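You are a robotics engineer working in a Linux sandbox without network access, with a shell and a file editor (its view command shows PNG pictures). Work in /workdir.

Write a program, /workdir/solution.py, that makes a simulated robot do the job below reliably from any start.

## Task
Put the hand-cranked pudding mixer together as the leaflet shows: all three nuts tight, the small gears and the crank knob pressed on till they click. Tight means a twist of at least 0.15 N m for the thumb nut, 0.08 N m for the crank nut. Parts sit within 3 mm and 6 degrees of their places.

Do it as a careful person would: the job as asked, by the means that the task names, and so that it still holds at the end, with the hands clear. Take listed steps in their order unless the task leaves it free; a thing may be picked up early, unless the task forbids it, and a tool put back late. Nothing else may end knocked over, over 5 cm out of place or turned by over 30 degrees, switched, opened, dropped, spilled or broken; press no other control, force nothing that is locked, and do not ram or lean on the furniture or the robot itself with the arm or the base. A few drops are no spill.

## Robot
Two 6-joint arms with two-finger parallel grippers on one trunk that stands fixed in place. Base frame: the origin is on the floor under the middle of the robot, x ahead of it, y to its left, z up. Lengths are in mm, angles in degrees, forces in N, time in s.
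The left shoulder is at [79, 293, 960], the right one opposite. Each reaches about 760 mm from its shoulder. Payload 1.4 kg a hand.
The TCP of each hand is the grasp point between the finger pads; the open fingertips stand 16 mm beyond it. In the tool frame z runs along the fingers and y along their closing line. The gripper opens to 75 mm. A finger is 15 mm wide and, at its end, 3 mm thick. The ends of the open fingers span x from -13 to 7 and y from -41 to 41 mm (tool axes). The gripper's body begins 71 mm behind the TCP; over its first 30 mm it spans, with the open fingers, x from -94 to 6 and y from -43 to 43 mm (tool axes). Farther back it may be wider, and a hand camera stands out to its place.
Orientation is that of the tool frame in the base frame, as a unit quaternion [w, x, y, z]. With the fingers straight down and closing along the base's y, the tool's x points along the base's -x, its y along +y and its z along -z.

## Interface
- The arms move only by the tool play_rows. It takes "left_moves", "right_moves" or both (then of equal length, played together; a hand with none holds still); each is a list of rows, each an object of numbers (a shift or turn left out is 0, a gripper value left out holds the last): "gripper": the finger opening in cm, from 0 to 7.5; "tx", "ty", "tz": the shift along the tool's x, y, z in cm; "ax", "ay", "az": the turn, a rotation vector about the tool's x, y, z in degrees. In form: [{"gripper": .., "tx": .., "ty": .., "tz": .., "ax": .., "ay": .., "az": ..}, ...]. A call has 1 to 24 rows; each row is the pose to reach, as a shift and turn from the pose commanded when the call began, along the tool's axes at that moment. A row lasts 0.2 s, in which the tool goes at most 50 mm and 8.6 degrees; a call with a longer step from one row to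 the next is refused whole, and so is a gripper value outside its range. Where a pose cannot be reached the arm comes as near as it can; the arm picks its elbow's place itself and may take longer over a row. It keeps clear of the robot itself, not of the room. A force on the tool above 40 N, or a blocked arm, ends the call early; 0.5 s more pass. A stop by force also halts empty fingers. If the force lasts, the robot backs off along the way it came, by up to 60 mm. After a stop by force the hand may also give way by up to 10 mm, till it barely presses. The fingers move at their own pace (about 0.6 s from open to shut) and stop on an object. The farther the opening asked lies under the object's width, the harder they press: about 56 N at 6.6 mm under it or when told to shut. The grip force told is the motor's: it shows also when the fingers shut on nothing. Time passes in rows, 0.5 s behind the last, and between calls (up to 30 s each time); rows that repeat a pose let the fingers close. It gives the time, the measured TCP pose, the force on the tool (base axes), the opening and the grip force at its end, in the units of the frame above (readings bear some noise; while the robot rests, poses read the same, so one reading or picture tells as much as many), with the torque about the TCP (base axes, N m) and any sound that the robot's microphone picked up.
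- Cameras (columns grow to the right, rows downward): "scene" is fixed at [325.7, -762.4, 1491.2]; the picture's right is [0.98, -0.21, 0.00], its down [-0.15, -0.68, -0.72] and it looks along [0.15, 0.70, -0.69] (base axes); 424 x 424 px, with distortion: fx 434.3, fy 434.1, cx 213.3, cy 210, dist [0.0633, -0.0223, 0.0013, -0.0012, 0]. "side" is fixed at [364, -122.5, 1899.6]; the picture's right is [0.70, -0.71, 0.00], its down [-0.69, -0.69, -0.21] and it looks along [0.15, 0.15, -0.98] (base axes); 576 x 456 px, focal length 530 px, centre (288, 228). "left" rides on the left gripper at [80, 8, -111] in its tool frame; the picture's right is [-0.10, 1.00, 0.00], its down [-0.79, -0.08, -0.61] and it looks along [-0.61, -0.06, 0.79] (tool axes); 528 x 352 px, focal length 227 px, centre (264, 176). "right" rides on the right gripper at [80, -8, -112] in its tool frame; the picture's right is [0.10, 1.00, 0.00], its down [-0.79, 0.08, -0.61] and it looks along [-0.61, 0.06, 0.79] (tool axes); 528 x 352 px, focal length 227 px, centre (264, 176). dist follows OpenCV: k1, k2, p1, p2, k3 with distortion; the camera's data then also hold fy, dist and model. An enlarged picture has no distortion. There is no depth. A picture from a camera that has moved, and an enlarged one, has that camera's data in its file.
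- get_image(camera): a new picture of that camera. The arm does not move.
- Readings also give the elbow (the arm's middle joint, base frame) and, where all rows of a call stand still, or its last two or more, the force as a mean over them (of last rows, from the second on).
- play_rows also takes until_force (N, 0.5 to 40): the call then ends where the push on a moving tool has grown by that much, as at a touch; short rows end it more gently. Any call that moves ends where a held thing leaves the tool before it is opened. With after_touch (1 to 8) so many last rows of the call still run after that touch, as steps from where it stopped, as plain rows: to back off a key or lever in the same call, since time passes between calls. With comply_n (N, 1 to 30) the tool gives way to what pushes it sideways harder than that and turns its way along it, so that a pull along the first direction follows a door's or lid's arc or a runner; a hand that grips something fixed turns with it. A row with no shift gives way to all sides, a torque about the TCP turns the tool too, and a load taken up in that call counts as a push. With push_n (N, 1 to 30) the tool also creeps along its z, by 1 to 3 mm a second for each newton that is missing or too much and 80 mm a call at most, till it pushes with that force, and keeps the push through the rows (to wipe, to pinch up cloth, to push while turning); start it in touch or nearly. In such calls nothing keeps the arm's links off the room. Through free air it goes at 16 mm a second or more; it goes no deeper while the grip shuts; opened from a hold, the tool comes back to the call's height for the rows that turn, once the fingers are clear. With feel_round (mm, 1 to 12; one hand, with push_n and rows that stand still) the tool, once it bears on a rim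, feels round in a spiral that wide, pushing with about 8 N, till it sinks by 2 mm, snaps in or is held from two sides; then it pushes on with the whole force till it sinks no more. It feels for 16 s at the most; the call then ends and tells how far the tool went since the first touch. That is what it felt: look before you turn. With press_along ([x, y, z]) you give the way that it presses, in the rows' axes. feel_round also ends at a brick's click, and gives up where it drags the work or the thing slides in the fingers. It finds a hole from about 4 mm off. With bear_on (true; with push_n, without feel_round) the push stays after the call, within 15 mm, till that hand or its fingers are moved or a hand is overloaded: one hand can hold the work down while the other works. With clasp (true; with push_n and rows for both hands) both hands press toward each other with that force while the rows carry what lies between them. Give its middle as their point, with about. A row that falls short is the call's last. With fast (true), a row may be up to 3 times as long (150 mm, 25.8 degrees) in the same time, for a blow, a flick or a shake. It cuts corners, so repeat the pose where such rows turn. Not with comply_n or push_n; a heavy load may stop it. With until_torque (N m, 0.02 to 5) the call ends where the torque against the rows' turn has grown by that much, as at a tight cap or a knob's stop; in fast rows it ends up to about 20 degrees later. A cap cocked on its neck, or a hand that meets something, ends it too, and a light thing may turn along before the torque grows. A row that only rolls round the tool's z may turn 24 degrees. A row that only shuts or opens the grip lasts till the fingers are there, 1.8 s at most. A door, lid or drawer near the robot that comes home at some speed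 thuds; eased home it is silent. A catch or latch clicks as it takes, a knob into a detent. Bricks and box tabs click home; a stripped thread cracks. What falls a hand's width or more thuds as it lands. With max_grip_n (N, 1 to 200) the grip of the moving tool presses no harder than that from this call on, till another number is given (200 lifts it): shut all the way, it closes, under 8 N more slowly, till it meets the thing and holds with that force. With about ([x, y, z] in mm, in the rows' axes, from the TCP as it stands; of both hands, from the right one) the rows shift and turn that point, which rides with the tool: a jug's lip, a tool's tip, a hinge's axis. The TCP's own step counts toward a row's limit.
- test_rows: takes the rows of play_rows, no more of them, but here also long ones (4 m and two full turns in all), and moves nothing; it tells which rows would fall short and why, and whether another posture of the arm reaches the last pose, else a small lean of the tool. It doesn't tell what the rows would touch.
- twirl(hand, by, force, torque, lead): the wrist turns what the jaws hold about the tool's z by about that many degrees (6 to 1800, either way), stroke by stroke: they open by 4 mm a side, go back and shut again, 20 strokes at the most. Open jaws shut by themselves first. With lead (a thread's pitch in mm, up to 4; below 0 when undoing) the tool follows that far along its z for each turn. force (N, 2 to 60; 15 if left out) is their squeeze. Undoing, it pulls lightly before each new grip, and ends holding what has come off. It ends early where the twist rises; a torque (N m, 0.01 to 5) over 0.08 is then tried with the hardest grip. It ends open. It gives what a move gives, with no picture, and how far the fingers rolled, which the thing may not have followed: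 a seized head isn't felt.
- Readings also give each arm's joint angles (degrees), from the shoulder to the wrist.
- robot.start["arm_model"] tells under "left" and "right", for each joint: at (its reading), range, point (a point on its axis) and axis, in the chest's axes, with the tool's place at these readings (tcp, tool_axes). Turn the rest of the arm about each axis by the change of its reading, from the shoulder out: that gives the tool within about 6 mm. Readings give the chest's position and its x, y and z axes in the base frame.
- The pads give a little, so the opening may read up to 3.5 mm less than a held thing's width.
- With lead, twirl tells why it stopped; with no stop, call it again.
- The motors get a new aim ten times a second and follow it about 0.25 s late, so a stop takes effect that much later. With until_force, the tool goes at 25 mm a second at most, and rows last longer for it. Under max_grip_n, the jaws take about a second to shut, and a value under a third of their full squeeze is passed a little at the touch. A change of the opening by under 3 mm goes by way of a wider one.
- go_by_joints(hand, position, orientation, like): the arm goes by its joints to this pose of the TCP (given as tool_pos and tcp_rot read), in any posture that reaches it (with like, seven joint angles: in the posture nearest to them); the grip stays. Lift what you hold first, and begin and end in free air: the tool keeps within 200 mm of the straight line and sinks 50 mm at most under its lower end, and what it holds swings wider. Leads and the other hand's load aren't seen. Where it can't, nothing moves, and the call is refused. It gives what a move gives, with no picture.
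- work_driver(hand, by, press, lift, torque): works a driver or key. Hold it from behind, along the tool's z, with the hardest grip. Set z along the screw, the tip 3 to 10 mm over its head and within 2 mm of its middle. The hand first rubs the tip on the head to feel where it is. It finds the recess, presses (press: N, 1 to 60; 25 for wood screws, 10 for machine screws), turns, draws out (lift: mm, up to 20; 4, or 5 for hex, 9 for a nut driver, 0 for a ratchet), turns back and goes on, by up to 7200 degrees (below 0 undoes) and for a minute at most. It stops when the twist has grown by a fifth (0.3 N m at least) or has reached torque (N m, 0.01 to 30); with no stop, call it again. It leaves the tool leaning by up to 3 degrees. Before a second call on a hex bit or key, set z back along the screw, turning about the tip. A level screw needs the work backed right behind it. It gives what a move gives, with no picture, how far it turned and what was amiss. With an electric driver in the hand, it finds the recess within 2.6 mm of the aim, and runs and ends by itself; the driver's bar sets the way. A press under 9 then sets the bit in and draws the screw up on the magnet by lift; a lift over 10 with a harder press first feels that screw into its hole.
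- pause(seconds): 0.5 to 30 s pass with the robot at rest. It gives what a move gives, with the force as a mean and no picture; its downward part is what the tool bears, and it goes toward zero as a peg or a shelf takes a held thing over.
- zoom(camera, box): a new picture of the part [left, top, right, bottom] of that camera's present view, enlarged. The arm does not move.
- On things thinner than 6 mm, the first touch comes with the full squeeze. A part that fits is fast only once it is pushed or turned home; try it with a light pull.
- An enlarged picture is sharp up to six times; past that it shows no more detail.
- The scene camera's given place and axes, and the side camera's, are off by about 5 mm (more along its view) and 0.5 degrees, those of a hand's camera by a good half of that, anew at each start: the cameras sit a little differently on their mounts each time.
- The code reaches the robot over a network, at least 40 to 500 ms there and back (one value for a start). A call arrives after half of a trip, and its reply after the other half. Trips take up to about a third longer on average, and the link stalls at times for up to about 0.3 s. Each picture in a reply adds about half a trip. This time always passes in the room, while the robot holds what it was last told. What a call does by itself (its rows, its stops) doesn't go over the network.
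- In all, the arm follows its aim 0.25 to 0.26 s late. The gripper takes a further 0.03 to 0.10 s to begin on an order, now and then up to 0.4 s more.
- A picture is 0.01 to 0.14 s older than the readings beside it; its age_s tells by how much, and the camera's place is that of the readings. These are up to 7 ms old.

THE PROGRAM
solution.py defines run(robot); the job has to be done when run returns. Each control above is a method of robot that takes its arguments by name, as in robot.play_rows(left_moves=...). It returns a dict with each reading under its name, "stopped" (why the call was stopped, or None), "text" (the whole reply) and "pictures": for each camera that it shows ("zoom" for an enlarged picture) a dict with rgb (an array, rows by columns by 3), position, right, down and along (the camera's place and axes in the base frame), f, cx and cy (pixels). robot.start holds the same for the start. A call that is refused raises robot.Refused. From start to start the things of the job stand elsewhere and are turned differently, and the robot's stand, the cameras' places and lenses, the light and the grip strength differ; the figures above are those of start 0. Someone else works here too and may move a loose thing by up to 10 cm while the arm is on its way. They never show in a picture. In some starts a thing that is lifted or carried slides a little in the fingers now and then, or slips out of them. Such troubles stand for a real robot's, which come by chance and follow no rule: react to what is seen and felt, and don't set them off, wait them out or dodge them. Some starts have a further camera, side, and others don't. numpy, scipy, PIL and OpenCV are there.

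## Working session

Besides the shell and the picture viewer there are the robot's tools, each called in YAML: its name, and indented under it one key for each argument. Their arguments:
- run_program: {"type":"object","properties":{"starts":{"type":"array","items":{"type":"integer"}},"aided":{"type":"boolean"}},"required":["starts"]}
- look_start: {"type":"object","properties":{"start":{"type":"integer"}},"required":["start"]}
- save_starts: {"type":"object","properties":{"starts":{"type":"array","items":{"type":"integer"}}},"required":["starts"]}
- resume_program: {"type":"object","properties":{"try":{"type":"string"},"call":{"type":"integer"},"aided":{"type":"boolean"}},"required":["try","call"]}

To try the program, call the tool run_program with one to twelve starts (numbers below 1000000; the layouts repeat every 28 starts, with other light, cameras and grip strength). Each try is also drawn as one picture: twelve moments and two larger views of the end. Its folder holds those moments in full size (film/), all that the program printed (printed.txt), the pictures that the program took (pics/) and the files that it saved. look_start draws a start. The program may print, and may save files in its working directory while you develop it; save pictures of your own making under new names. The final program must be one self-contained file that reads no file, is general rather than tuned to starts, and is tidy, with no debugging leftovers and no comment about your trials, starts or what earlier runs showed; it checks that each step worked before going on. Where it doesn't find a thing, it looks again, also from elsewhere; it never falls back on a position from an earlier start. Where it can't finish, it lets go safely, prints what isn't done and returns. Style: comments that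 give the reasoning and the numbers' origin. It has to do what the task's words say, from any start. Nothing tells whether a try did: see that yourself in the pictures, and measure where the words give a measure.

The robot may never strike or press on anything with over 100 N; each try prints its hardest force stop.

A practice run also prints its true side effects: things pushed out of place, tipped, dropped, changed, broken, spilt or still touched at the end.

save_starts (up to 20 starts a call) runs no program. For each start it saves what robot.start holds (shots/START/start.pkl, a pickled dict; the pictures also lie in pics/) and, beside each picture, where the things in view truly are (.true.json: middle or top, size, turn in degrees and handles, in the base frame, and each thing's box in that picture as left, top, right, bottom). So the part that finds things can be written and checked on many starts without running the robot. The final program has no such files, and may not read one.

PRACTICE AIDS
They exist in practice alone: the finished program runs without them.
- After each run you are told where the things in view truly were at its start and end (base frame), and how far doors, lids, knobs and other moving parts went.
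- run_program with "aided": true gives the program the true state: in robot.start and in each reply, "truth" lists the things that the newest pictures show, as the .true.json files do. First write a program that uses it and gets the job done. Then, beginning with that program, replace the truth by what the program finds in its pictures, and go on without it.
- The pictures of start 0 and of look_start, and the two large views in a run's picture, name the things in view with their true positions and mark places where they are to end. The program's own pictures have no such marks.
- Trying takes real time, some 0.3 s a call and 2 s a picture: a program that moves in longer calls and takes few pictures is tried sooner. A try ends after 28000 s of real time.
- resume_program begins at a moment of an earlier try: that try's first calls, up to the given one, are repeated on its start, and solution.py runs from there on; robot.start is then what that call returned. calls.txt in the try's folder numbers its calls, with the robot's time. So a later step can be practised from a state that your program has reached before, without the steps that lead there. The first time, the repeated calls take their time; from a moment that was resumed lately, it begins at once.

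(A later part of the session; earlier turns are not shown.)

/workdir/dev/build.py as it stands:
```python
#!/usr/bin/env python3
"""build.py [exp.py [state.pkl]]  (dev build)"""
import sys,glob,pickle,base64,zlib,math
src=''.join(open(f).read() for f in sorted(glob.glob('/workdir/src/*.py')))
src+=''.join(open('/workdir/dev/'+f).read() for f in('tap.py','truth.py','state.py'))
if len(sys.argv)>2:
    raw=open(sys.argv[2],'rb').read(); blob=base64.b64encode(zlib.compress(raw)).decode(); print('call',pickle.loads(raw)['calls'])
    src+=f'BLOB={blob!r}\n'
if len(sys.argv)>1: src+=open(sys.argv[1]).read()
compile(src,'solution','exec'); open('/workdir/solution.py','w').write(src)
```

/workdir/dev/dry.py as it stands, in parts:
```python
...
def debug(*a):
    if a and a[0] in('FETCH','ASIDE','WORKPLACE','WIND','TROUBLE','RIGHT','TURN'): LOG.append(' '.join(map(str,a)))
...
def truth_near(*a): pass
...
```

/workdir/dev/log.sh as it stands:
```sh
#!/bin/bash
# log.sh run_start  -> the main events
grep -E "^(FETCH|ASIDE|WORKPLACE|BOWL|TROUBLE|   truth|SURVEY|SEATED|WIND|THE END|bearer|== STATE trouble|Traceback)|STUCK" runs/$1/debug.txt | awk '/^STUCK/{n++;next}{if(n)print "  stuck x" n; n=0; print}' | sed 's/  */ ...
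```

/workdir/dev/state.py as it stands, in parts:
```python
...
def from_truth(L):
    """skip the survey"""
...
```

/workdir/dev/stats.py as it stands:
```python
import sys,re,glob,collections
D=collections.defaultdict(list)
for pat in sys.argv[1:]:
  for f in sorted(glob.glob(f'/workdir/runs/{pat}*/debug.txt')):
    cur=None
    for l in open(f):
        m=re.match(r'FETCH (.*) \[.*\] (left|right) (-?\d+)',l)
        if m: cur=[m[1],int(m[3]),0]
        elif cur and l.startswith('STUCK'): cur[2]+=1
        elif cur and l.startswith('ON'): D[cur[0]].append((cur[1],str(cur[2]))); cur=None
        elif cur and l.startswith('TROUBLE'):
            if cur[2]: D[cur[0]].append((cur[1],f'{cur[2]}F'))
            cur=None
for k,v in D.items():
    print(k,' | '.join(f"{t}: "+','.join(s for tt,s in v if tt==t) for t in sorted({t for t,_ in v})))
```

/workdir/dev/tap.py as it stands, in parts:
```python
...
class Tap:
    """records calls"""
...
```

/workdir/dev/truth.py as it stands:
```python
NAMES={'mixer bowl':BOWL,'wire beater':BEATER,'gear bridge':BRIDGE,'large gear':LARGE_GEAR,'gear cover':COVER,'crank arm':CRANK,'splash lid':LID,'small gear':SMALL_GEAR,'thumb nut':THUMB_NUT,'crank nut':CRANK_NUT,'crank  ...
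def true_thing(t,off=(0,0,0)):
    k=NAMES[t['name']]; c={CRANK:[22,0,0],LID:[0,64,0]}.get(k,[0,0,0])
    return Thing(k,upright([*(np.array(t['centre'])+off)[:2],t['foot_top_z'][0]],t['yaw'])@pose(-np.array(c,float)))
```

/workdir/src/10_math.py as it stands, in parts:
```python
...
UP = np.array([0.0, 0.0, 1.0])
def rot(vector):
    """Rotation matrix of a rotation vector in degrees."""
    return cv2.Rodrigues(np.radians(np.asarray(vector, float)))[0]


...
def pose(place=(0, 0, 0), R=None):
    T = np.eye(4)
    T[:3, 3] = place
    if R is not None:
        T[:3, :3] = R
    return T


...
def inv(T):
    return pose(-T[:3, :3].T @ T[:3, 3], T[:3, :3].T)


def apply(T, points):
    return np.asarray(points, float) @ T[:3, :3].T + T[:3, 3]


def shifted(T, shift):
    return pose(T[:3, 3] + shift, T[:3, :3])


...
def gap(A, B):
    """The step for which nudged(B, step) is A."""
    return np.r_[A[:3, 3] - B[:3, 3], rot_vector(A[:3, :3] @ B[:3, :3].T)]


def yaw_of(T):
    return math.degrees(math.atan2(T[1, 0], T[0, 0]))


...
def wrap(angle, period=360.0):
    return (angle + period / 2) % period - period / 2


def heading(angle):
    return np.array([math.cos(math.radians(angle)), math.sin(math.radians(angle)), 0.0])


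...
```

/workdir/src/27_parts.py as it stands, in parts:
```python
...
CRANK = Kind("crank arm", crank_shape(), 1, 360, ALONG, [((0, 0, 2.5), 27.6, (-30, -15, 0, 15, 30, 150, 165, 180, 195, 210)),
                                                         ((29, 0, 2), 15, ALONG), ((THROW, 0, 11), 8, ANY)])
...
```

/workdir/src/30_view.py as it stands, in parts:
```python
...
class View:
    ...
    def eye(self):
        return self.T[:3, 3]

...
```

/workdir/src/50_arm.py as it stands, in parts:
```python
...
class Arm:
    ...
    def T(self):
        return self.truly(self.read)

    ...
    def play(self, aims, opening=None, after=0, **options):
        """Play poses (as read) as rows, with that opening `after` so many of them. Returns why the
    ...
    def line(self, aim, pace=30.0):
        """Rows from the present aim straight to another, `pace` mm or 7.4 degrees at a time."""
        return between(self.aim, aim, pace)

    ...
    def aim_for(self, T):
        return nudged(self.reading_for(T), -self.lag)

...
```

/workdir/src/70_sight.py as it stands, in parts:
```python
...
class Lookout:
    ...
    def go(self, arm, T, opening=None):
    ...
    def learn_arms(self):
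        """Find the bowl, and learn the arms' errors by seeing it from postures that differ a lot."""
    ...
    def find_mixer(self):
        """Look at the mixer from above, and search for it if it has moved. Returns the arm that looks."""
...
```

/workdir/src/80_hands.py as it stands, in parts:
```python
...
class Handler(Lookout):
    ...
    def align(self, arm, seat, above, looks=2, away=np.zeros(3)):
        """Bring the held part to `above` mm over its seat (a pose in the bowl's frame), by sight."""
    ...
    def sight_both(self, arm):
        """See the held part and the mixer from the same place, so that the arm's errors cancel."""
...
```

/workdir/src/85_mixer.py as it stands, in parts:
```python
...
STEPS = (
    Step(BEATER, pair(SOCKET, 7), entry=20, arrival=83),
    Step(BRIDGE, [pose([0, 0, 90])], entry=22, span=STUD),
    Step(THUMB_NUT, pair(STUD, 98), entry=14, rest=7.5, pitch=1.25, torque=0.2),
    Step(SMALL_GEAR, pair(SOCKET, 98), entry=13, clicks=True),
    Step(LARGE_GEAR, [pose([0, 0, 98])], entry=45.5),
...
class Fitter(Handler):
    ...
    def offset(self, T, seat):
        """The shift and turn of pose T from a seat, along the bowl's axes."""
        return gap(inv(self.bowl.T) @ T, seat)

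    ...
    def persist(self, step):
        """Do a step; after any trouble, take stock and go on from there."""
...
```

```bash
cd /workdir; ls runs | tail -15; for s in $(ls runs | grep ^036); do echo "=== $s"; dev/log.sh $s 170 | grep -E "TROUBLE|THE END|Traceback|stuck x[3-9]|truth" | head -14; done; python3 dev/stats.py 034 035 036
```

```text
035_start10
035_start4
035_start7
036_start0
036_start1
036_start12
036_start13
036_start14
036_start16
036_start18
036_start19
036_start3
036_start4
036_start6
036_start9
=== 036_start0
=== 036_start1
TROUBLE the left arm was stopped on its way: stopped in row 8 (left hand): the held thing left the tool; the commanded pose is now the measured one
 truth: mixer bowl [583.0, 82.0, 776.0] y90.0 t0; gear cover [439.0, 118.0, 731.0] y-61.0 t0
 stuck x4
TROUBLE the bowl is not where it was
 truth: mixer bowl [420.0, 53.0, 776.0] y87.0 t0; splash lid [482.0, 47.0, 818.0] y-94.0 t0; splash lid [356.0, 53.0, 818.0] y88.0 t1
TROUBLE the left arm was stopped on its way: stopped in row 22 (left hand): the force on the tool passed its limit at 42 N (the readings are from after the stop); the com
 truth: mixer bowl [604.0, 425.0, 780.0] y-100.0 t0; splash lid [542.0, 440.0, 822.0] y79.0 t0; splash lid [665.0, 406.0, 824.0] y-98.0 t11
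TROUBLE the left arm was stopped on its way: stopped in row 7 (left hand): the force on the tool passed its limit at 49 N (the readings are from after the stop); the comm
 truth: mixer bowl [592.0, 426.0, 780.0] y-101.0 t0; splash lid [531.0, 441.0, 822.0] y78.0 t0; splash lid [652.0, 406.0, 822.0] y-98.0 t10
TROUBLE the left arm was stopped on its way: stopped in row 6 (left hand): the force on the tool passed its limit at 54 N (the readings are from after the stop); the comm
 truth: mixer bowl [584.0, 426.0, 780.0] y-100.0 t0; splash lid [523.0, 441.0, 822.0] y79.0 t0; splash lid [643.0, 404.0, 823.0] y-99.0 t10
TROUBLE the left arm was stopped on its way: stopped in row 6 (left hand): the force on the tool passed its limit at 49 N (the readings are from after the stop); the comm
 truth: mixer bowl [595.0, 430.0, 780.0] y-100.0 t0; splash lid [534.0, 444.0, 822.0] y79.0 t0; splash lid [654.0, 406.0, 823.0] y-99.0 t12
TROUBLE the left arm was stopped on its way: stopped in row 6 (left hand): the force on the tool passed its limit at 56 N (the readings are from after the stop); the comm
=== 036_start12
TROUBLE the beater is just out of reach in this grip
 truth: mixer bowl [402.0, 60.0, 776.0] y-91.0 t0
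TROUBLE the bowl is not where it was
 truth: mixer bowl [401.0, 45.0, 776.0] y-101.0 t0
THE END []
=== 036_start13
TROUBLE the bowl is not where it was
 truth: mixer bowl [336.0, 51.0, 56.0] y-94.0 t0; wire beater [624.0, -183.0, 776.0] y81.0 t0; wire beater [376.0, -4.0, 869.0] y84.0 t0
TROUBLE the beater did not stay where it was put down
 truth: mixer bowl [336.0, 51.0, 56.0] y-94.0 t0; wire beater [624.0, -183.0, 776.0] y81.0 t0; wire beater [625.0, -372.0, 776.0] y39.0 t0
TROUBLE the bowl is not to be found
 truth: mixer bowl [336.0, 51.0, 56.0] y-94.0 t0; wire beater [624.0, -183.0, 776.0] y81.0 t0; wire beater [625.0, -372.0, 776.0] y39.0 t0
TROUBLE the bowl is not to be found
 truth: mixer bowl [336.0, 51.0, 56.0] y-94.0 t0; wire beater [624.0, -183.0, 776.0] y81.0 t0; wire beater [625.0, -372.0, 776.0] y39.0 t0
TROUBLE the bowl is not to be found
 truth: mixer bowl [336.0, 51.0, 56.0] y-94.0 t0; wire beater [624.0, -183.0, 776.0] y81.0 t0; wire beater [625.0, -372.0, 776.0] y39.0 t0
TROUBLE the bowl is not to be found
 truth: mixer bowl [336.0, 51.0, 56.0] y-94.0 t0; wire beater [624.0, -183.0, 776.0] y81.0 t0; wire beater [625.0, -372.0, 776.0] y39.0 t0
TROUBLE the bowl is not to be found
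 truth: mixer bowl [336.0, 51.0, 56.0] y-94.0 t0; wire beater [624.0, -183.0, 776.0] y81.0 t0; wire beater [625.0, -372.0, 776.0] y39.0 t0
=== 036_start14
TROUBLE no hand can take the bridge
 truth: mixer bowl [614.0, 247.0, 776.0] y-30.0 t0
TROUBLE there is no place within reach for the bowl
 truth: mixer bowl [614.0, 247.0, 776.0] y-30.0 t0
TROUBLE there is no place within reach for the bowl
 truth: mixer bowl [614.0, 247.0, 776.0] y-30.0 t0
TROUBLE there is no place within reach for the bowl
 truth: mixer bowl [614.0, 247.0, 776.0] y-30.0 t0
TROUBLE there is no place within reach for the bowl
 truth: mixer bowl [614.0, 247.0, 776.0] y-30.0 t0
TROUBLE there is no place within reach for the bowl
 truth: mixer bowl [614.0, 247.0, 776.0] y-30.0 t0
TROUBLE there is no place within reach for the bowl
 truth: mixer bowl [614.0, 247.0, 776.0] y-30.0 t0
=== 036_start16
=== 036_start18
=== 036_start19
=== 036_start3
TROUBLE the crank nut is not where it was
 truth: mixer bowl [560.0, 86.0, 776.0] y-92.0 t0; crank nut [295.0, 130.0, 726.0] y-70.0 t0
TROUBLE the bowl is not where it was
 truth: mixer bowl [439.0, 47.0, 776.0] y-108.0 t0
 stuck x5
TROUBLE the bowl is not where it was
 truth: mixer bowl [427.0, 51.0, 780.0] y-103.0 t3; crank arm [416.0, 18.0, 869.0] y-95.0 t15
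TROUBLE the crank arm did not stay where it was put down
 truth: mixer bowl [429.0, 53.0, 776.0] y-103.0 t0; crank arm [430.0, -261.0, 735.0] y-176.0 t0
TROUBLE the crank arm is not where it was
 truth: mixer bowl [429.0, 53.0, 776.0] y-103.0 t0; crank arm [430.0, -261.0, 735.0] y-176.0 t0
 stuck x9
TROUBLE the crank arm does not go on
 truth: mixer bowl [430.0, 54.0, 776.0] y-103.0 t0; crank arm [426.0, 33.0, 865.0] y-101.0 t1
=== 036_start4
=== 036_start6
TROUBLE no hand can take the beater
 truth: mixer bowl [420.0, 51.0, 776.0] y-121.0 t0
TROUBLE there is no place within reach for the bowl
 truth: mixer bowl [420.0, 51.0, 776.0] y-121.0 t0
TROUBLE there is no place within reach for the bowl
 truth: mixer bowl [420.0, 51.0, 776.0] y-121.0 t0
TROUBLE there is no place within reach for the bowl
 truth: mixer bowl [420.0, 51.0, 776.0] y-121.0 t0
TROUBLE there is no place within reach for the bowl
 truth: mixer bowl [420.0, 51.0, 776.0] y-121.0 t0
TROUBLE there is no place within reach for the bowl
 truth: mixer bowl [420.0, 51.0, 776.0] y-121.0 t0
TROUBLE there is no place within reach for the bowl
 truth: mixer bowl [420.0, 51.0, 776.0] y-121.0 t0
=== 036_start9
TROUBLE the bowl is not where it was
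 truth: mixer bowl [446.0, 81.0, 776.0] y-111.0 t0
TROUBLE the bowl is not where it was
 truth: mixer bowl [446.0, 81.0, 776.0] y-111.0 t0
TROUBLE the bowl is not where it was
 truth: mixer bowl [447.0, 81.0, 776.0] y-112.0 t0
TROUBLE the bowl is not where it was
 truth: mixer bowl [447.0, 81.0, 776.0] y-112.0 t0
TROUBLE no hand can turn the thumb nut
 truth: mixer bowl [447.0, 81.0, 776.0] y-112.0 t0
TROUBLE no hand can turn the thumb nut
 truth: mixer bowl [447.0, 81.0, 776.0] y-112.0 t0
TROUBLE no hand can turn the thumb nut
 truth: mixer bowl [447.0, 81.0, 776.0] y-112.0 t0
thumb nut 0: 3F,1,0,1,0,0 | 30: 0 | 38: 0 | 45: 0
bridge 0: 12F,0,0,0,0
crank nut 0: 1F,0,0,0
crank arm 0: 3 | 10: 12F,12F,12F,1 | 20: 5F,9F | 38: 12F,12F,4
crank knob 0: 0,1 | 53: 1F
beater 0: 0,1,0,0,0,0 | 20: 0 | 30: 0,0,0,0
small gear 0: 0,1,0,1,1 | 10: 0
large gear 0: 1 | 10: 0 | 45: 2
cover 10: 0 | 20: 1,0
splash lid 0: 0,0 | 10: 0 | 30: 1F
```

View /workdir/start0/pics/000_scene.png

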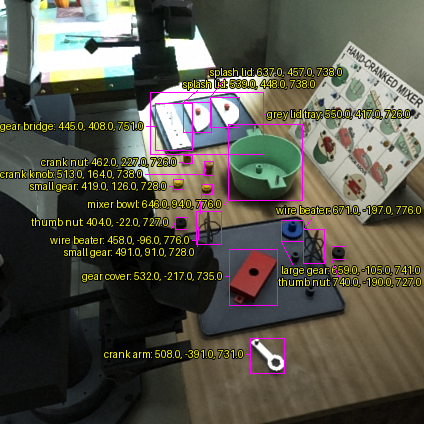

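```bash
cd /workdir; awk '/^FETCH splash/{p=1} p' runs/036_start1/debug.txt | grep -vE "^(mixer|held|look|down|shut|align)" | head -50 | cut -c1-190; cat /tmp/dry0.txt
```

```text
FETCH splash lid [471. 438. 724.] left 0 1.3
  at [-0.88  0.8  -0.28 -0.51 -0.83  1.28] F [ 2.9 -1.1  0.8] true [-1.8  2.8 -0.5] y0 t0
  at [-0.91 -0.91 -0.38 -0.52 -0.69  0.6 ] F [-4.5  2.7  1.4] true [-0.8  1.  -0.5] y-1 t0
ON splash lid 0
SEATED splash lid 0.7 [-1.99  0.38 -0.06 -0.18 -0.49  0.36] true [-2.6  1.7 -0.5] y-1 t0
== STATE splashlid0 call 1112 t 3062
FETCH splash lid [568. 421. 724.] left 30 7.8
  at [-4.89  1.56  3.33 -0.47  2.26  0.17] F [-0.3  2.5 15.3] true [-2.6  1.7 -0.5] y179 t0
  at [-6.12 -0.85  4.38 -3.19  2.75  0.31] F [ 1.   1.7 13.2] true [-1.6  1.8 -0.5] y179 t0
WIGGLE False
STUCK 0 [0. 0.] [-4.89  1.56]
TROUBLE the bowl is not where it was
== STATE trouble2 call 1154 t 3131
   truth: mixer bowl [420.0, 53.0, 776.0] y87.0 t0; splash lid [482.0, 47.0, 818.0] y-94.0 t0; splash lid [356.0, 53.0, 818.0] y88.0 t1
   >> 1159 play_rows stopped in row 22 (left hand): the force on the tool passed its limit at 42 N (the readings are from after the stop); the commanded pose is now the measured one | stoppe
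TROUBLE the left arm was stopped on its way: stopped in row 22 (left hand): the force on the tool passed its limit at 42 N (the readings are from after the stop); the commanded pose is now t
== STATE trouble3 call 1159 t 3161
   truth: mixer bowl [604.0, 425.0, 780.0] y-100.0 t0; splash lid [542.0, 440.0, 822.0] y79.0 t0; splash lid [665.0, 406.0, 824.0] y-98.0 t11
   >> 1163 play_rows stopped in row 7 (left hand): the force on the tool passed its limit at 49 N (the readings are from after the stop); the commanded pose is now the measured one | stopped
TROUBLE the left arm was stopped on its way: stopped in row 7 (left hand): the force on the tool passed its limit at 49 N (the readings are from after the stop); the commanded pose is now th
== STATE trouble4 call 1163 t 3176
   truth: mixer bowl [592.0, 426.0, 780.0] y-101.0 t0; splash lid [531.0, 441.0, 822.0] y78.0 t0; splash lid [652.0, 406.0, 822.0] y-98.0 t10
   >> 1167 play_rows stopped in row 6 (left hand): the force on the tool passed its limit at 54 N (the readings are from after the stop); the commanded pose is now the measured one | stopped
TROUBLE the left arm was stopped on its way: stopped in row 6 (left hand): the force on the tool passed its limit at 54 N (the readings are from after the stop); the commanded pose is now th
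== STATE trouble5 call 1167 t 3188
   truth: mixer bowl [584.0, 426.0, 780.0] y-100.0 t0; splash lid [523.0, 441.0, 822.0] y79.0 t0; splash lid [643.0, 404.0, 823.0] y-99.0 t10
   >> 1171 play_rows stopped in row 6 (left hand): the force on the tool passed its limit at 49 N (the readings are from after the stop); the commanded pose is now the measured one | stopped
TROUBLE the left arm was stopped on its way: stopped in row 6 (left hand): the force on the tool passed its limit at 49 N (the readings are from after the stop); the commanded pose is now th
== STATE trouble6 call 1171 t 3199
   truth: mixer bowl [595.0, 430.0, 780.0] y-100.0 t0; splash lid [534.0, 444.0, 822.0] y79.0 t0; splash lid [654.0, 406.0, 823.0] y-99.0 t12
   >> 1175 play_rows stopped in row 6 (left hand): the force on the tool passed its limit at 56 N (the readings are from after the stop); the commanded pose is now the measured one | stopped
TROUBLE the left arm was stopped on its way: stopped in row 6 (left hand): the force on the tool passed its limit at 56 N (the readings are from after the stop); the commanded pose is now th
== STATE trouble7 call 1175 t 3213
   truth: mixer bowl [581.0, 432.0, 780.0] y-99.0 t0; splash lid [521.0, 445.0, 822.0] y81.0 t0; splash lid [640.0, 409.0, 823.0] y-98.0 t10
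   >> 1179 play_rows stopped in row 6 (left hand): the force on the tool passed its limit at 56 N (the readings are from after the stop); the commanded pose is now the measured one | stopped
TROUBLE the left arm was stopped on its way: stopped in row 6 (left hand): the force on the tool passed its limit at 56 N (the readings are from after the stop); the commanded pose is now th
== STATE trouble8 call 1179 t 3228
   truth: mixer bowl [583.0, 433.0, 780.0] y-100.0 t0; splash lid [524.0, 446.0, 822.0] y80.0 t0; splash lid [642.0, 409.0, 823.0] y-98.0 t11
   >> 1183 play_rows stopped in row 6 (left hand): the force on the tool passed its limit at 55 N (the readings are from after the stop); the commanded pose is now the measured one | stopped
TROUBLE the left arm was stopped on its way: stopped in row 6 (left hand): the force on the tool passed its limit at 55 N (the readings are from after the stop); the commanded pose is now th
== STATE trouble9 call 1183 t 3241
   truth: mixer bowl [586.0, 434.0, 780.0] y-100.0 t0; splash lid [527.0, 446.0, 822.0] y80.0 t0; splash lid [646.0, 410.0, 823.0] y-98.0 t11
   >> 1187 play_rows stopped in row 6 (left hand): the force on the tool passed its limit at 51 N (the readings are from after the stop); the commanded pose is now the measured one | stopped
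THE END ['splash lid']
FINAL beater [-0.1 -0.8  0. ] y75 t0
FINAL beater [0.1 0.8 0. ] y-75 t0
FINAL bridge [-0.1 -1.   0. ] y0 t0
FINAL thumb nut [-0.3 -2.2 -1.1] y-41 t0
FINAL thumb nut [-0.7  1.3 -1.5] y144 t0
FINAL small gear [-0.1 -0.8  0.5] y-74 t0
```

```bash
cd /workdir; for r in $(grep -l HOOK runs/*/debug.txt); do echo $r; grep -E "^(HOOK|ON crank arm|FETCH crank arm)" -A1 $r | grep -E "HOOK|ON |FETCH|  at" | cut -c1-150 | head -24; done | head -120
```

```text
runs/036_start1/debug.txt
FETCH crank arm [ 399. -117.  724.] right 38 3.8
HOOK 180 38
HOOK 120 38
HOOK 240 38
HOOK 60 38
HOOK 300 38
ON crank arm 4
runs/036_start12/debug.txt
FETCH crank arm [ 455. -435.  720.] right 10 1.2
HOOK 180 10
HOOK 120 10
ON crank arm 1
runs/036_start3/debug.txt
FETCH crank arm [ 480. -262.  724.] right 20 2.3
HOOK 240 20
HOOK 60 20
HOOK 300 20
HOOK 240 20
HOOK 180 20
FETCH crank arm [ 455. -258.  724.] right 20 2.4
FETCH crank arm [ 456. -257.  724.] right 20 2.2
HOOK 240 20
HOOK 60 20
HOOK 60 20
HOOK 240 20
HOOK 180 20
HOOK 240 20
HOOK 240 20
HOOK 60 20
HOOK 300 20
FETCH crank arm [380. 319. 725.] left 0 0.7
HOOK 180 0
HOOK 120 0
HOOK 240 0
HOOK 300 0
ON crank arm 3
```

```bash
cd /workdir; for r in 036_start1 036_start12 036_start3; do echo $r; awk '/^FETCH crank arm/{p=1} /^FETCH crank nut/{p=0} p' runs/$r/debug.txt | grep -E "^(HOOK|ON |FETCH|  at|bearer)" | awk '/^HOOK/{printf "%s ", $0; next}{print}' | sed 's/  */ /g' | cut -c1-150 ; done; cat /tmp/dry0.txt
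```

```text
036_start1
FETCH crank arm [ 399. -117. 724.] right 38 3.8
HOOK 180 38 at [ 4.75 -1.66 9.94 -1.15 -0.89 0.32] F [-0.8 -2.4 10. ] true [2.8 0.5 9. ] y0 t1
HOOK 120 38 at [ 2.76 -4.16 9.89 -0.49 -1.57 -0.14] F [-2.1 -2.4 12.5] true [ 1. -2.6 9. ] y-1 t1
HOOK 240 38 at [ 4.21 0.64 9.69 -0.71 -0.54 0.36] F [-5.3 -3.4 7.6] true [2.8 1.5 9. ] y0 t1
HOOK 60 38 at [ 1.34 -4.87 9.76 -0. -1.28 -0.29] F [-1.3 -2.6 11.4] true [-2. -3.8 9. ] y-1 t1
HOOK 300 38 at [ 1.32 -0.6 4.07 -0.78 0.05 0.31] F [-2.7 -3.1 -0.4] true [-1.2 0.3 4. ] y0 t1
 at [-0.07 -0.38 0.21 -0.32 -0.02 0.38] F [-2.9 -1.9 5.8] true [-2.5 0.9 0. ] y0 t1
ON crank arm 4
036_start12
FETCH crank arm [ 455. -435. 720.] right 10 1.2
HOOK 180 10 at [-0.46 -1.12 8.81 0.55 -1.21 0.17] F [-3.9 -3.2 4.7] true [-0.7 -1.4 10. ] y0 t0
HOOK 120 10 at [ 1.32 -0.2 4.47 -0.25 -0.89 -0.27] F [ 1.5 1.4 -0.2] true [ 1.3 -1. 5. ] y0 t1
 at [-0.72 -0.1 -0. 0.25 0.01 -0.12] F [1.5 1.7 5.5] true [-0. -0.7 0. ] y0 t1
ON crank arm 1
036_start3
FETCH crank arm [ 480. -262. 724.] right 20 2.3
HOOK 240 20 at [ 1.39 1.48 12.11 -0.93 0.6 0.31] F [-0.1 -0.5 13.3] true [1.9 2.9 9. ] y1 t2
HOOK 60 20 at [ 2.25 -1.97 8.41 0.35 -1.37 0.64] F [1.6 0.6 9.8] true [-2.5 -0.5 9. ] y0 t1
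HOOK 300 20 at [ 2.88 -0.83 8.56 -0.5 -0.61 0.64] F [-3.2 -3.4 3.3] true [-0.8 0.9 9. ] y0 t1
HOOK 240 20 at [-0.22 2.56 11.78 -0.85 1.42 0.09] F [ 1.1 2. 11.3] true [-0.3 3.5 9. ] y1 t2
HOOK 180 20 at [34.16 -6.83 11.47 12.2 27.29 1. ] F [-1.4 -0.2 21.4] true [16.8 -2.1 23. ] y8 t12
bearer 0.61 [-0.6 0.16 0.33 -0.24 -0.12 1.28]
FETCH crank arm [ 455. -258. 724.] right 20 2.4
bearer 0.61 [-0.58 0.29 0.93 0.17 -0.58 0.54]
FETCH crank arm [ 456. -257. 724.] right 20 2.2
HOOK 240 20 at [ 1.64 2.36 11.98 -1.17 1.04 0.31] F [-3.8 -3.2 9.3] true [2.1 2.4 9. ] y0 t2
HOOK 60 20 at [10.64 -3.89 5.65 -5.32 2.47 6.51] F [ 1.9 -1. 11.8] true [ 1.5 -2.3 10. ] y7 t2
 at [-6.11 0.12 9.61 2.56 -2.59 0.71] F [ 0.2 -1.6 17.4] true [-9.1 0.3 9. ] y1 t4
 at [-3.63 0.8 8.96 4.97 -3.62 0.46] F [ 0.5 -2.7 14.4] true [-8.4 1.1 9. ] y0 t5
HOOK 60 20 at [ 3.15 -2.63 7.59 -0.1 -1.68 0.11] F [-2.5 -2.7 6.6] true [-2.3 -1.1 9. ] y-1 t1
HOOK 240 20 at [ 1.35 2.26 10.78 0.27 -0.56 -0.2 ] F [-3.8 -3.7 6.2] true [1.1 2.1 9. ] y0 t1
HOOK 180 20 at [ 2.76 0.62 10.99 -0.15 -0.61 -0.26] F [ 2.2 0.4 11. ] true [1.6 0.2 9. ] y0 t1
HOOK 240 20 at [ 0.75 3.15 11.36 -1.2 0.03 0.08] F [-3.5 -3.3 7.8] true [-0.1 3.2 9. ] y1 t1
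HOOK 240 20 at [ 0.63 1.44 11.7 -1.54 -0.2 -0.1 ] F [ 0.6 0.2 10.8] true [0.2 1.9 9. ] y0 t2
HOOK 60 20 at [-0.57 -0.49 10.72 1.13 -1.42 -0.48] F [ 1. -1.2 13. ] true [-2.5 0.3 9. ] y0 t2
HOOK 300 20 at [-0.05 1.3 10.5 0.52 -0.52 -0.39] F [-4.9 -4.2 9.7] true [-0.8 1.7 9. ] y0 t1
bearer 0.62 [-0.4 0.63 0.93 0.14 -0.27 -1.54]
FETCH crank arm [380. 319. 725.] left 0 0.7
HOOK 180 0 at [ 2.3 -0.49 9.67 0.46 0.42 -0.15] F [-1.9 0.2 6.3] true [0.4 0.1 9. ] y-1 t0
HOOK 120 0 at [ 1.81 -1.01 9.98 -0.62 -0.76 -0.28] F [ 0.9 -1. 3.9] true [-0.6 -0.1 9. ] y-1 t1
HOOK 240 0 at [ 1.07 0.09 9.64 0.88 0.28 -0.32] F [-3.6 2.2 4.8] true [-0.8 0.9 9. ] y-1 t0
HOOK 300 0 at [-0.32 -0.17 5.2 -0.59 0.07 0.01] F [-4.3 1.8 -0.3] true [-2.7 0.5 5. ] y-1 t1
 at [ 0.54 0.15 -0.07 0.67 0.11 -0.29] F [-3.8 2. 3.6] true [-0.2 0.1 0. ] y-1 t1
ON crank arm 3
```

```bash
cd /workdir; cat dev/x1.py | head -60; cat /tmp/dry0.txt; cat /tmp/sub.py; sed -n 1,60p dev/dry.py
```

```text
def trials(L,arm,seat,step,away):
    def rise():
        clear = step.entry + 7 - L.offset(arm.T @ arm.hold, seat)[2]
        arm.play(arm.line(shifted(arm.aim, (clear + arm.read[2, 3] - arm.aim[2, 3]) * UP), 4))
    def tool(T): return L.bowl.T@T@inv(arm.hold)
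    rng=np.random.default_rng(1)
    for k in range(18):
        mode=k%3; err=np.r_[rng.normal(0,.5,2),0]; s=shifted(seat,err); res=[]
        if mode==0:
            L.align(arm,s,step.entry+5,1); o=L.lower(arm,s,step.entry-7); res.append(round(o[2],1))
            if o[2]>6.5: L.wiggle(arm); o=L.sight_offset(arm,s); res.append(round(o[2],1))
        else:
            tip=(0,6,10)[mode]; t=s@pose([-2.5,0,0],rot([0,-tip,0])); x=(L.bowl.T@s)[:3,0]
            L.align(arm,t,step.entry+5,1); o=L.lower(arm,t,step.entry-5); res.append(round(o[2],1))
            arm.play(arm.line(shifted(arm.aim,7*x),1.5)); o=L.sight_offset(arm,s); res.append(o[:3].round(1).tolist())
            part=arm.T@arm.hold; turn=gap(nudged(part,np.r_[0,0,0,tip*(L.bowl.T@s)[:3,1]])@inv(arm.hold),arm.T)
            arm.play([nudged(arm.aim,turn*f) for f in np.linspace(.15,1,7)]+[nudged(arm.aim,turn+np.r_[-3*x,0,0,0]*f) for f in(.5,1,1)])
            o=L.sight_offset(arm,s); res.append(o[:3].round(1).tolist())
            if o[2]>6.5: L.wiggle(arm); o=L.sight_offset(arm,s); res.append(round(o[2],1))
        debug('TRIAL',mode,o[2]<6.5,res,err[:2].round(1),L.bowl.T[:2,3].round(1))
        rise()
    raise SystemError
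def run(robot):
    robot=Tap(robot); L=Fitter(robot); L.learn_arms(); from_truth(L)
    try:
        for step in (STEPS[1],STEPS[4],STEPS[5]): L.persist(lambda:L.do(step))
        L.insert=lambda *a: trials(L,*a)
        L.persist(lambda:L.do(STEPS[6]))
    except (Trouble,SystemError) as e: debug('END',e)
def sub(p,*pairs):
    p='/workdir/'+p
    s=open(p).read()
    for a,b in pairs:
        assert s.count(a)==1,(p,a,s.count(a))
        s=s.replace(a,b)
    open(p,'w').write(s)
def cut(p,a,b,new):
    p='/workdir/'+p
    s=open(p).read(); assert s.count(a)==1,(p,a,s.count(a)); i=s.index(a); j=s.index(b,i+1) if b else len(s)
    open(p,'w').write(s[:i]+new+s[j:])
"""dry.py first last [seed]: the whole job without physics or pictures, to try the planning"""
exec(open('/workdir/dev/pics.py').read())
import traceback
LOG=[]
def debug(*a):
    if a and a[0] in('FETCH','ASIDE','WORKPLACE','WIND','TROUBLE','RIGHT','TURN'): LOG.append(' '.join(map(str,a)))
def dump(*a): pass
def on_trouble(*a): pass
def truth_near(*a): pass
def fake_play(s,aims,opening=None,after=0,**o):
    for A in aims:
        q=s.linkage.joints(A)
        if q is None or s.linkage.spare(q)<-2: LOG.append(f'  UNREACHABLE aim {A[:3,3].round()} {traceback.extract_stack()[-3].name}/{traceback.extract_stack()[-2].name} {None if q is None else q.round()}'); break
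    s.rows=getattr(s,'rows',0)+len(aims)
    if aims: s.aim=s.read=aims[-1]
    if opening is not None: s.opening=opening if opening else s.want-1
Arm.play=fake_play; Arm.rest=lambda s,seconds=0:None; Arm.close_up=lambda s,*a:None; Arm.picture=lambda s,*a:None; Arm.want=5
class Dry(Fitter):
    def look_at(s,*a,**k): return True
    def sight_mixer(s,*a,**k): return True
    def sight_held(s,*a,**k): return True
    def sight_both(s,*a,**k): return True
    def sight_seated(s,*a,**k): return None
    def search(s,view,thing,*a,**k): return Fit(thing.T,1)
    def pick(s,thing,arm,grip): arm.want=grip.width; return super().pick(thing,arm,grip)
    def sight_offset(s,*a): pass
    def insert(s,arm,seat,step,away):
        if step.kind is CRANK: s.hook_on(arm,seat,step,0)
        s.align(arm,seat,step.entry+5,1,away); s.lower(arm,seat,step.rest)
    def square_crank(s,step): s.turn_crank(s.seats_of(step)[0],10); s.turn_crank(s.seats_of(step)[0],0)
    def wind(s,nut,step):
        seat=min(step.seats,key=lambda seat:norm(s.offset(nut.T,seat)[:3])); arm,grip,first,last=s.winding(seat,nut.kind)
        if first-last<150 or grip.tilt: debug('WIND',arm.name,grip.tilt,round(first-last))
        s.go(arm,shifted(levelled(s.bowl.T@seat,first),(step.rest+20)*UP)@inv(grip.hold),grip.gape); nut.tight=True; nut.T=s.bowl.T@seat
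def layout(n,seed=0):
    r=type('R',(),{})(); r.start=pickle.load(open(f'/workdir/shots/{n}/start.pkl','rb')); r.seen=[]
    L=Dry(r); seen={}
    for f in glob.glob(f'/workdir/shots/{n}/pics/*.true.json')+glob.glob(f'/workdir/runs/*_start{n}/pics/0*.true.json'):
        d=json.load(open(f))
        for t in d if isinstance(d,list) else d.get('things',[]):
            if t['name'] in NAMES and sum(k[0]==NAMES[t['name']].name for k in seen)<NAMES[t['name']].count and not any(k[0]==NAMES[t['name']].name and norm(np.subtract(k[1],t['centre']))<5 for k in seen): seen[NAMES[t['name']].name,tuple(t['centre'])]=t
    L.things=[true_thing(t) for t in seen.values()]; L.bowl=[t for t in L.things if t.kind is BOWL][0]; L.middle=L.bowl.T[:3,3].copy(); L.furthest=L.middle[0]+100
    rng=np.random.default_rng(seed*100+n)
    front={1:301,3:251,6:347,9:245,12:352,13:316,14:303,2:244,5:247,8:249,11:347}.get(n,min(apply(t.T,t.kind.rim)[:,0].min() for t in L.things)-8); mid={4:-230}.get(n,L.middle[1]); L.table=np.array([[front,mid-580],[max(apply(t.T,t.kind.middle)[0] for t in L.things),mid+580]])
    def drop(th,near,rad):
        rel=Relief([t for t in L.things if t is not th])
        for _ in range(3000):
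            p=np.array([*(near[:2]+rng.uniform(-rad,rad,2)),0]); p[2]=rel.under(p); T=upright(p,rng.uniform(0,360))
            if p[2]<TABLE+5 and front+20<p[0]<L.middle[0]+150 and rel.under(apply(T,th.kind.points),10).max()<p[2]+.5: th.T=th.home=T; return True
    for k in L.missing():
        if k.handles:
            while k in L.missing(): th=Thing(k,np.eye(4)); drop(th,L.middle+[-100,0,0],250); L.things.append(th)
    if seed:
        for i in rng.permutation(len(L.loose()))[:5]: th=L.loose()[i]; drop(th,th.T[:3,3],80)
    for a in L.arms: a.reply={a.name+'_grip_force':0}
    L.busy=L.arms[0]
    for a in L.arms: L.park(a)
    return L
if __name__=='__main__':
  for n in range(int(sys.argv[1]),int(sys.argv[2])+1):
```

```bash
cd /workdir; cat > dev/x3.py <<'EOF'
def trials(L,arm,seat,step,away):
    def rise():
        clear = step.entry + 7 - L.offset(arm.T @ arm.hold, seat)[2]
        arm.play(arm.line(shifted(arm.aim, (clear + arm.read[2, 3] - arm.aim[2, 3]) * UP), 4))
    def tipped(way, slide, aside=0.0, tip=10.0):
        return seat @ pose(slide * heading(way) + aside * heading(way + 90), rot(tip * heading(way + 90)))
    def tool(T, above):
        return shifted(L.bowl.T @ T, (step.entry + above) * UP) @ inv(arm.hold)
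    def see(tag,way):
        F=arm.force; b=L.bowl.T; rd=inv(L.bowl.T@seat@pose(R=rot([0,0,way])))@arm.T@arm.hold@pose(R=rot([0,0,way]))
        L.sight_both(arm)
        R=L.bowl.T@seat@pose(R=rot([0,0,way])); o=inv(R)@arm.T@arm.hold@pose(R=rot([0,0,way]))
        debug('PH',tag,'seen',gap(o,np.eye(4)).round(1),'read',gap(rd,np.eye(4))[:3].round(1),'F',(F@R[:3,:3]).round(0),'bowl',((L.bowl.T-b)[:3,3]@R[:3,:3]).round(1)[:2],truth_near(L,CRANK,seat))
        return o[2,3]
    inward=apply(inv(L.bowl.T@seat),arm.linkage.base); ang=math.degrees(math.atan2(inward[1],inward[0]))
    ways=sorted(range(0,360,60),key=lambda w:abs(wrap(w-ang)))
    debug('INWARD',round(ang),ways,arm.name,arm.grip.tilt,round(yaw_of(seat)),'hand',round(yaw_of(inv(L.bowl.T@seat)@arm.T)))
    for way in ways*2:
        tip=6 if way==0 else 10
        try:
            L.align(arm, tipped(way, 3.5,0,tip), step.entry + 5, 1, -(L.bowl.T @ seat)[:3, :3] @ heading(way))
            debug('TRY way',way,'rel',round(wrap(way-ang)))
            arm.play([arm.aim_for(tool(tipped(way, 3.5,0,tip), above)) for above in (3, 1, -1, -2.5, -2.5)]); see('down ',way)
            arm.play([arm.aim_for(tool(tipped(way, 3.5 - 10.5 * k / 12, 1.2 * heading(90 * k)[1],tip), -2.5 - k / 6)) for k in range(1, 13)]); see('back ',way)
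            arm.play([arm.aim_for(tool(tipped(way, -7, 0, tip - tip * k / 7), -4.5 - k / 3)) for k in range(1, 8)]); see('level',way)
            arm.play([arm.aim_for(tool(tipped(way, k-7, 0, 0), -7)) for k in range(1, 8)]); z=see('home ',way)
            debug('RESULT',round(wrap(way-ang)),z<6.5)
        except Trouble as e:
            debug('TROUBLE',e); rise(); L.find_mixer(); L.go(arm,tool(seat,25))
        rise()
    raise SystemError
def run(robot):
    robot=Tap(robot); L=Fitter(robot); L.learn_arms(); from_truth(L); L.must_search=False
    L.table=np.array([[min(apply(t.T,t.kind.rim)[:,0].min() for t in L.things)-8,L.middle[1]-560],[760,L.middle[1]+560]])
    try:
        for step in (STEPS[1],STEPS[4]): L.persist(step)
        L.insert=lambda *a: trials(L,*a)
        L.persist(STEPS[6])
    except (Trouble,SystemError) as e: debug('END',e)
EOF
sleep 100; cat /tmp/dry0.txt
```

```text
0:6 
     WORKPLACE 15.2 [646.  94. 720.] [496. 169. 720.] -107 ['small gear', 'small gear', 'crank nut', 'crank knob']
     WIND left 10 220
     WIND left 10 220
     WIND left 10 220
1:2 
     WORKPLACE 2.1 [583.  82. 720.] [413.  52. 720.] 75 ['cover']
2:2 
     WORKPLACE 2.3 [549.  99. 720.] [409.  54. 720.] -90 ['small gear', 'crank knob']
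3:3 
     WORKPLACE 3.2 [560.  86. 720.] [410.  56. 720.] -92 ['large gear', 'crank nut', 'crank knob']
4:0 
     WORKPLACE 3.2 [ 455. -184.  720.] [ 405. -169.  720.] -48 []
     TROUBLE no hand can take the crank nut in mount/fetch/set_aside/ways_to_take
     WORKPLACE 3.6 [ 405. -169.  721.] [ 435. -199.  721.] -63 []
5:2 
     WORKPLACE 4.5 [540. 208. 720.] [420. 133. 720.] -120 ['large gear', 'small gear']
6:2 
     WORKPLACE 8.2 [606.   5. 720.] [456.  65. 720.] -106 ['large gear', 'small gear']
     WIND left 10 220
7:5 
     WORKPLACE 11.1 [635.  46. 720.] [455. -14. 720.] -94 ['beater', 'small gear', 'thumb nut', 'crank knob']
     WIND right 20 140
8:2 
     WORKPLACE 2.8 [548.  44. 720.] [418.  59. 720.] -105 ['crank nut', 'crank knob']
9:3 
     WORKPLACE 3.7 [548. 144. 720.] [368.  84. 720.] -90 ['large gear', 'crank arm', 'small gear']
10:1 
     WORKPLACE 1.8 [548. 144. 720.] [388.  24. 720.] -90 ['cover']
11:3 
     WORKPLACE 9.2 [602.  29. 720.] [462. 134. 720.] -127 ['large gear', 'crank knob']
     WIND left 10 220
     WIND left 10 220
12:5 
     WORKPLACE 11.8 [641.  50. 720.] [461.  20. 720.] -89 ['beater', 'cover', 'small gear', 'crank knob']
     WIND left 20 140
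13:2 
     WORKPLACE 4.1 [580.   7. 720.] [430.  37. 720.] -94 ['large gear', 'crank knob']
     WIND left 10 220
14:6 
     WORKPLACE 8.8 [609. 151. 720.] [409.  61. 720.] -106 ['beater', 'large gear', 'splash lid', 'small gear', 'crank knob']
15:2 
     WORKPLACE 1.6 [553.  47. 720.] [403.  47. 720.] -89 ['cover']
16:3 
     WORKPLACE 3.4 [584.  59. 720.] [404. -46. 720.] -86 ['large gear', 'small gear', 'thumb nut']
17:1 
     WORKPLACE 2.2 [548.  44. 720.] [418.  44. 720.] -90 ['large gear']
     WIND left 10 220
18:3 
     WORKPLACE 4.2 [598. 194. 720.] [418.  74. 720.] -105 ['cover', 'crank arm', 'crank nut']
19:2 
     WORKPLACE 4.7 [595. 201. 720.] [405. 141. 720.] -120 ['large gear', 'small gear']
```

```bash
cd /workdir; python3 dev/build.py dev/x3.py
```

```text
(no output)
```

run_program:
  starts: [3,10,15,2]
  aided: true

```text
start 3: the program ran to its end; ended at 1143 s after 759 calls; force stops 0; side effects: none; picture: runs/037_start3/film.png
truly, at the start (base frame, mm): mixer bowl middle [560.0, 86.0, 776.0], turned -92.0 degrees; wire beater middle [307.0, -221.0, 776.0], turned 36.0 degrees; wire beater middle [607.0, -302.0, 772.0], turned 27.0 degrees; gear bridge middle [351.0, 406.0, 751.0], turned -92.0 degrees; large gear middle [375.0, -8.0, 737.0], turned 115.0 degrees; gear cover middle [465.0, -148.0, 735.0], turned 84.0 degrees; crank arm middle [454.0, -262.0, 735.0], turned 175.0 degrees; splash lid middle [449.0, 435.0, 738.0], turned -92.0 degrees; splash lid middle [547.0, 433.0, 738.0], turned -92.0 degrees; small gear middle [286.0, -7.0, 728.0], turned 125.0 degrees; small gear middle [357.0, 172.0, 728.0], turned 10.0 degrees; thumb nut middle [495.0, -353.0, 727.0], turned 65.0 degrees; thumb nut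 middle [567.0, -99.0, 731.0], turned 117.0 degrees; crank nut middle [351.0, 93.0, 726.0], turned -70.0 degrees; crank knob middle [415.0, 80.0, 738.0], turned -162.0 degrees; grey gear tray middle [448.0, -196.0, 732.0], turned -90.0 degrees
truly, at the end (base frame, mm): mixer bowl middle [427.0, 54.0, 776.0], turned -95.0 degrees; wire beater middle [307.0, -221.0, 776.0], turned 36.0 degrees; wire beater middle [607.0, -302.0, 772.0], turned 27.0 degrees; gear bridge middle [426.0, 53.0, 837.0], turned -95.0 degrees; large gear middle [426.0, 53.0, 835.0], turned 144.0 degrees; gear cover middle [465.0, -146.0, 735.0], turned 84.0 degrees; crank arm middle [461.0, -245.0, 736.0], turned -107.0 degrees; splash lid middle [449.0, 435.0, 738.0], turned -92.0 degrees; splash lid middle [547.0, 433.0, 738.0], turned -92.0 degrees; small gear middle [286.0, -7.0, 728.0], turned 125.0 degrees; small gear middle [357.0, 172.0, 728.0], turned 10.0 degrees; thumb nut middle [495.0, -353.0, 727.0], turned 65.0 degrees; thumb nut middle [567.0, -99.0, 731.0], turned 117.0 degrees; crank nut middle [443.0, 318.0, 730.0], turned -10.0 degrees; crank knob middle [299.0, 157.0, 738.0], turned 3.0 degrees; grey gear tray middle [448.0, -196.0, 732.0], turned -90.0 degrees
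Trying again: the bridge does not go on.
Trying again: the right arm was stopped on its way: stopped in row 10 (right hand): the held thing left the tool; the commanded pose is now the measured one.

start 10: the program ran to its end; ended at 488 s after 393 calls; force stops 0; side effects: hw crank is still touched; picture: runs/037_start10/film.png
truly, at the start (base frame, mm): mixer bowl middle [548.0, 144.0, 776.0], turned -90.0 degrees; wire beater middle [598.0, -143.0, 772.0], turned 42.0 degrees; wire beater middle [552.0, -58.0, 776.0], turned 100.0 degrees; gear bridge middle [363.0, 431.0, 751.0], turned -84.0 degrees; large gear middle [628.0, -30.0, 737.0], turned -11.0 degrees; gear cover middle [443.0, -92.0, 735.0], turned -90.0 degrees; crank arm middle [499.0, -228.0, 735.0], turned 80.0 degrees; splash lid middle [456.0, 474.0, 738.0], turned -84.0 degrees; splash lid middle [554.0, 485.0, 738.0], turned -84.0 degrees; small gear middle [294.0, 195.0, 728.0], turned -62.0 degrees; small gear middle [662.0, -229.0, 728.0], turned 80.0 degrees; thumb nut middle [404.0, 198.0, 727.0], turned 148.0 degrees; thumb nut middle [574.0, -308.0, 727.0], turned -80.0 degrees; crank nut middle [334.0, 142.0, 726.0], turned 135.0 degrees; crank knob middle [270.0, 349.0, 738.0], turned 44.0 degrees; grey lid tray middle [467.0, 443.0, 726.0], turned -84.0 degrees
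truly, at the end (base frame, mm): mixer bowl middle [390.0, 93.0, 776.0], turned -96.0 degrees; wire beater middle [598.0, -143.0, 772.0], turned 42.0 degrees; wire beater middle [552.0, -58.0, 776.0], turned 100.0 degrees; gear bridge middle [389.0, 94.0, 837.0], turned -96.0 degrees; large gear middle [389.0, 94.0, 835.0], turned 21.0 degrees; gear cover middle [443.0, -92.0, 735.0], turned -90.0 degrees; crank arm middle [390.0, 116.0, 869.0], turned 84.0 degrees; splash lid middle [456.0, 474.0, 738.0], turned -84.0 degrees; splash lid middle [554.0, 485.0, 738.0], turned -84.0 degrees; small gear middle [294.0, 195.0, 728.0], turned -62.0 degrees; small gear middle [662.0, -229.0, 728.0], turned 80.0 degrees; thumb nut middle [279.0, 622.0, 727.0], turned 118.0 degrees; thumb nut middle [574.0, -308.0, 727.0], turned -80.0 degrees; crank nut middle [439.0, 343.0, 730.0], turned -165.0 degrees; crank knob middle [270.0, 349.0, 738.0], turned 44.0 degrees; grey gear tray middle [443.0, -137.0, 732.0], turned -90.0 degrees

start 15: the program ran to its end; ended at 472 s after 401 calls; force stops 0; side effects: hw crank is still touched; picture: runs/037_start15/film.png
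truly, at the start (base frame, mm): mixer bowl middle [553.0, 47.0, 776.0], turned -89.0 degrees; wire beater middle [383.0, -345.0, 776.0], turned -42.0 degrees; wire beater middle [417.0, -270.0, 776.0], turned -123.0 degrees; gear bridge middle [328.0, 351.0, 751.0], turned -92.0 degrees; large gear middle [672.0, -269.0, 737.0], turned 113.0 degrees; gear cover middle [361.0, -53.0, 731.0], turned 7.0 degrees; crank arm middle [444.0, -170.0, 735.0], turned 47.0 degrees; splash lid middle [426.0, 380.0, 738.0], turned -92.0 degrees; splash lid middle [524.0, 376.0, 738.0], turned -92.0 degrees; small gear middle [276.0, -328.0, 728.0], turned 10.0 degrees; small gear middle [566.0, -412.0, 728.0], turned -37.0 degrees; thumb nut middle [251.0, -227.0, 727.0], turned -135.0 degrees; thumb nut middle [490.0, -410.0, 727.0], turned -158.0 degrees; crank nut middle [665.0, 358.0, 726.0], turned -19.0 degrees; crank knob middle [627.0, 304.0, 738.0], turned -101.0 degrees; grey gear tray middle [448.0, -246.0, 732.0], turned -90.0 degrees
truly, at the end (base frame, mm): mixer bowl middle [422.0, 51.0, 776.0], turned -88.0 degrees; wire beater middle [383.0, -345.0, 776.0], turned -42.0 degrees; wire beater middle [417.0, -270.0, 776.0], turned -123.0 degrees; gear bridge middle [423.0, 52.0, 837.0], turned -88.0 degrees; large gear middle [423.0, 53.0, 835.0], turned 152.0 degrees; gear cover middle [388.0, 553.0, 731.0], turned 21.0 degrees; crank arm middle [420.0, 74.0, 874.0], turned 93.0 degrees; splash lid middle [426.0, 380.0, 738.0], turned -92.0 degrees; splash lid middle [524.0, 376.0, 738.0], turned -92.0 degrees; small gear middle [276.0, -328.0, 728.0], turned 10.0 degrees; small gear middle [566.0, -412.0, 728.0], turned -37.0 degrees; thumb nut middle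 [251.0, -227.0, 727.0], turned -135.0 degrees; thumb nut middle [490.0, -410.0, 727.0], turned -158.0 degrees; crank nut middle [665.0, 358.0, 726.0], turned -19.0 degrees; crank knob middle [627.0, 304.0, 738.0], turned -101.0 degrees; grey gear tray middle [448.0, -246.0, 732.0], turned -90.0 degrees

start 2: the program ran to its end; ended at 497 s after 367 calls; force stops 0; side effects: hw crank is still touched; picture: runs/037_start2/film.png
truly, at the start (base frame, mm): mixer bowl middle [549.0, 99.0, 776.0], turned -90.0 degrees; wire beater middle [616.0, -82.0, 772.0], turned -59.0 degrees; wire beater middle [322.0, -326.0, 776.0], turned -131.0 degrees; gear bridge middle [382.0, 428.0, 751.0], turned -85.0 degrees; large gear middle [673.0, -215.0, 737.0], turned -26.0 degrees; gear cover middle [442.0, -217.0, 735.0], turned 117.0 degrees; crank arm middle [591.0, -408.0, 731.0], turned -11.0 degrees; splash lid middle [476.0, 469.0, 738.0], turned -85.0 degrees; splash lid middle [574.0, 477.0, 738.0], turned -85.0 degrees; small gear middle [280.0, -150.0, 728.0], turned 27.0 degrees; small gear middle [375.0, 66.0, 728.0], turned -178.0 degrees; thumb nut middle [570.0, -307.0, 731.0], turned -76.0 degrees; thumb nut middle [308.0, -41.0, 727.0], turned 119.0 degrees; crank nut middle [304.0, 227.0, 726.0], turned 118.0 degrees; crank knob middle [383.0, 146.0, 738.0], turned -130.0 degrees; grey gear tray middle [448.0, -196.0, 732.0], turned -90.0 degrees
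truly, at the end (base frame, mm): mixer bowl middle [423.0, 50.0, 776.0], turned -96.0 degrees; wire beater middle [616.0, -82.0, 772.0], turned -59.0 degrees; wire beater middle [322.0, -326.0, 776.0], turned -131.0 degrees; gear bridge middle [422.0, 51.0, 837.0], turned -96.0 degrees; large gear middle [422.0, 51.0, 835.0], turned 24.0 degrees; gear cover middle [442.0, -217.0, 735.0], turned 117.0 degrees; crank arm middle [424.0, 70.0, 868.0], turned 83.0 degrees; splash lid middle [476.0, 469.0, 738.0], turned -85.0 degrees; splash lid middle [574.0, 477.0, 738.0], turned -85.0 degrees; small gear middle [280.0, -150.0, 728.0], turned 27.0 degrees; small gear middle [469.0, 334.0, 732.0], turned -73.0 degrees; thumb nut middle [570.0, -307.0, 731.0], turned -76.0 degrees; thumb nut middle [308.0, -41.0, 727.0], turned 119.0 degrees; crank nut middle [304.0, 227.0, 726.0], turned 118.0 degrees; crank knob middle [308.0, 156.0, 738.0], turned -70.0 degrees; grey gear tray middle [448.0, -196.0, 732.0], turned -90.0 degrees
```

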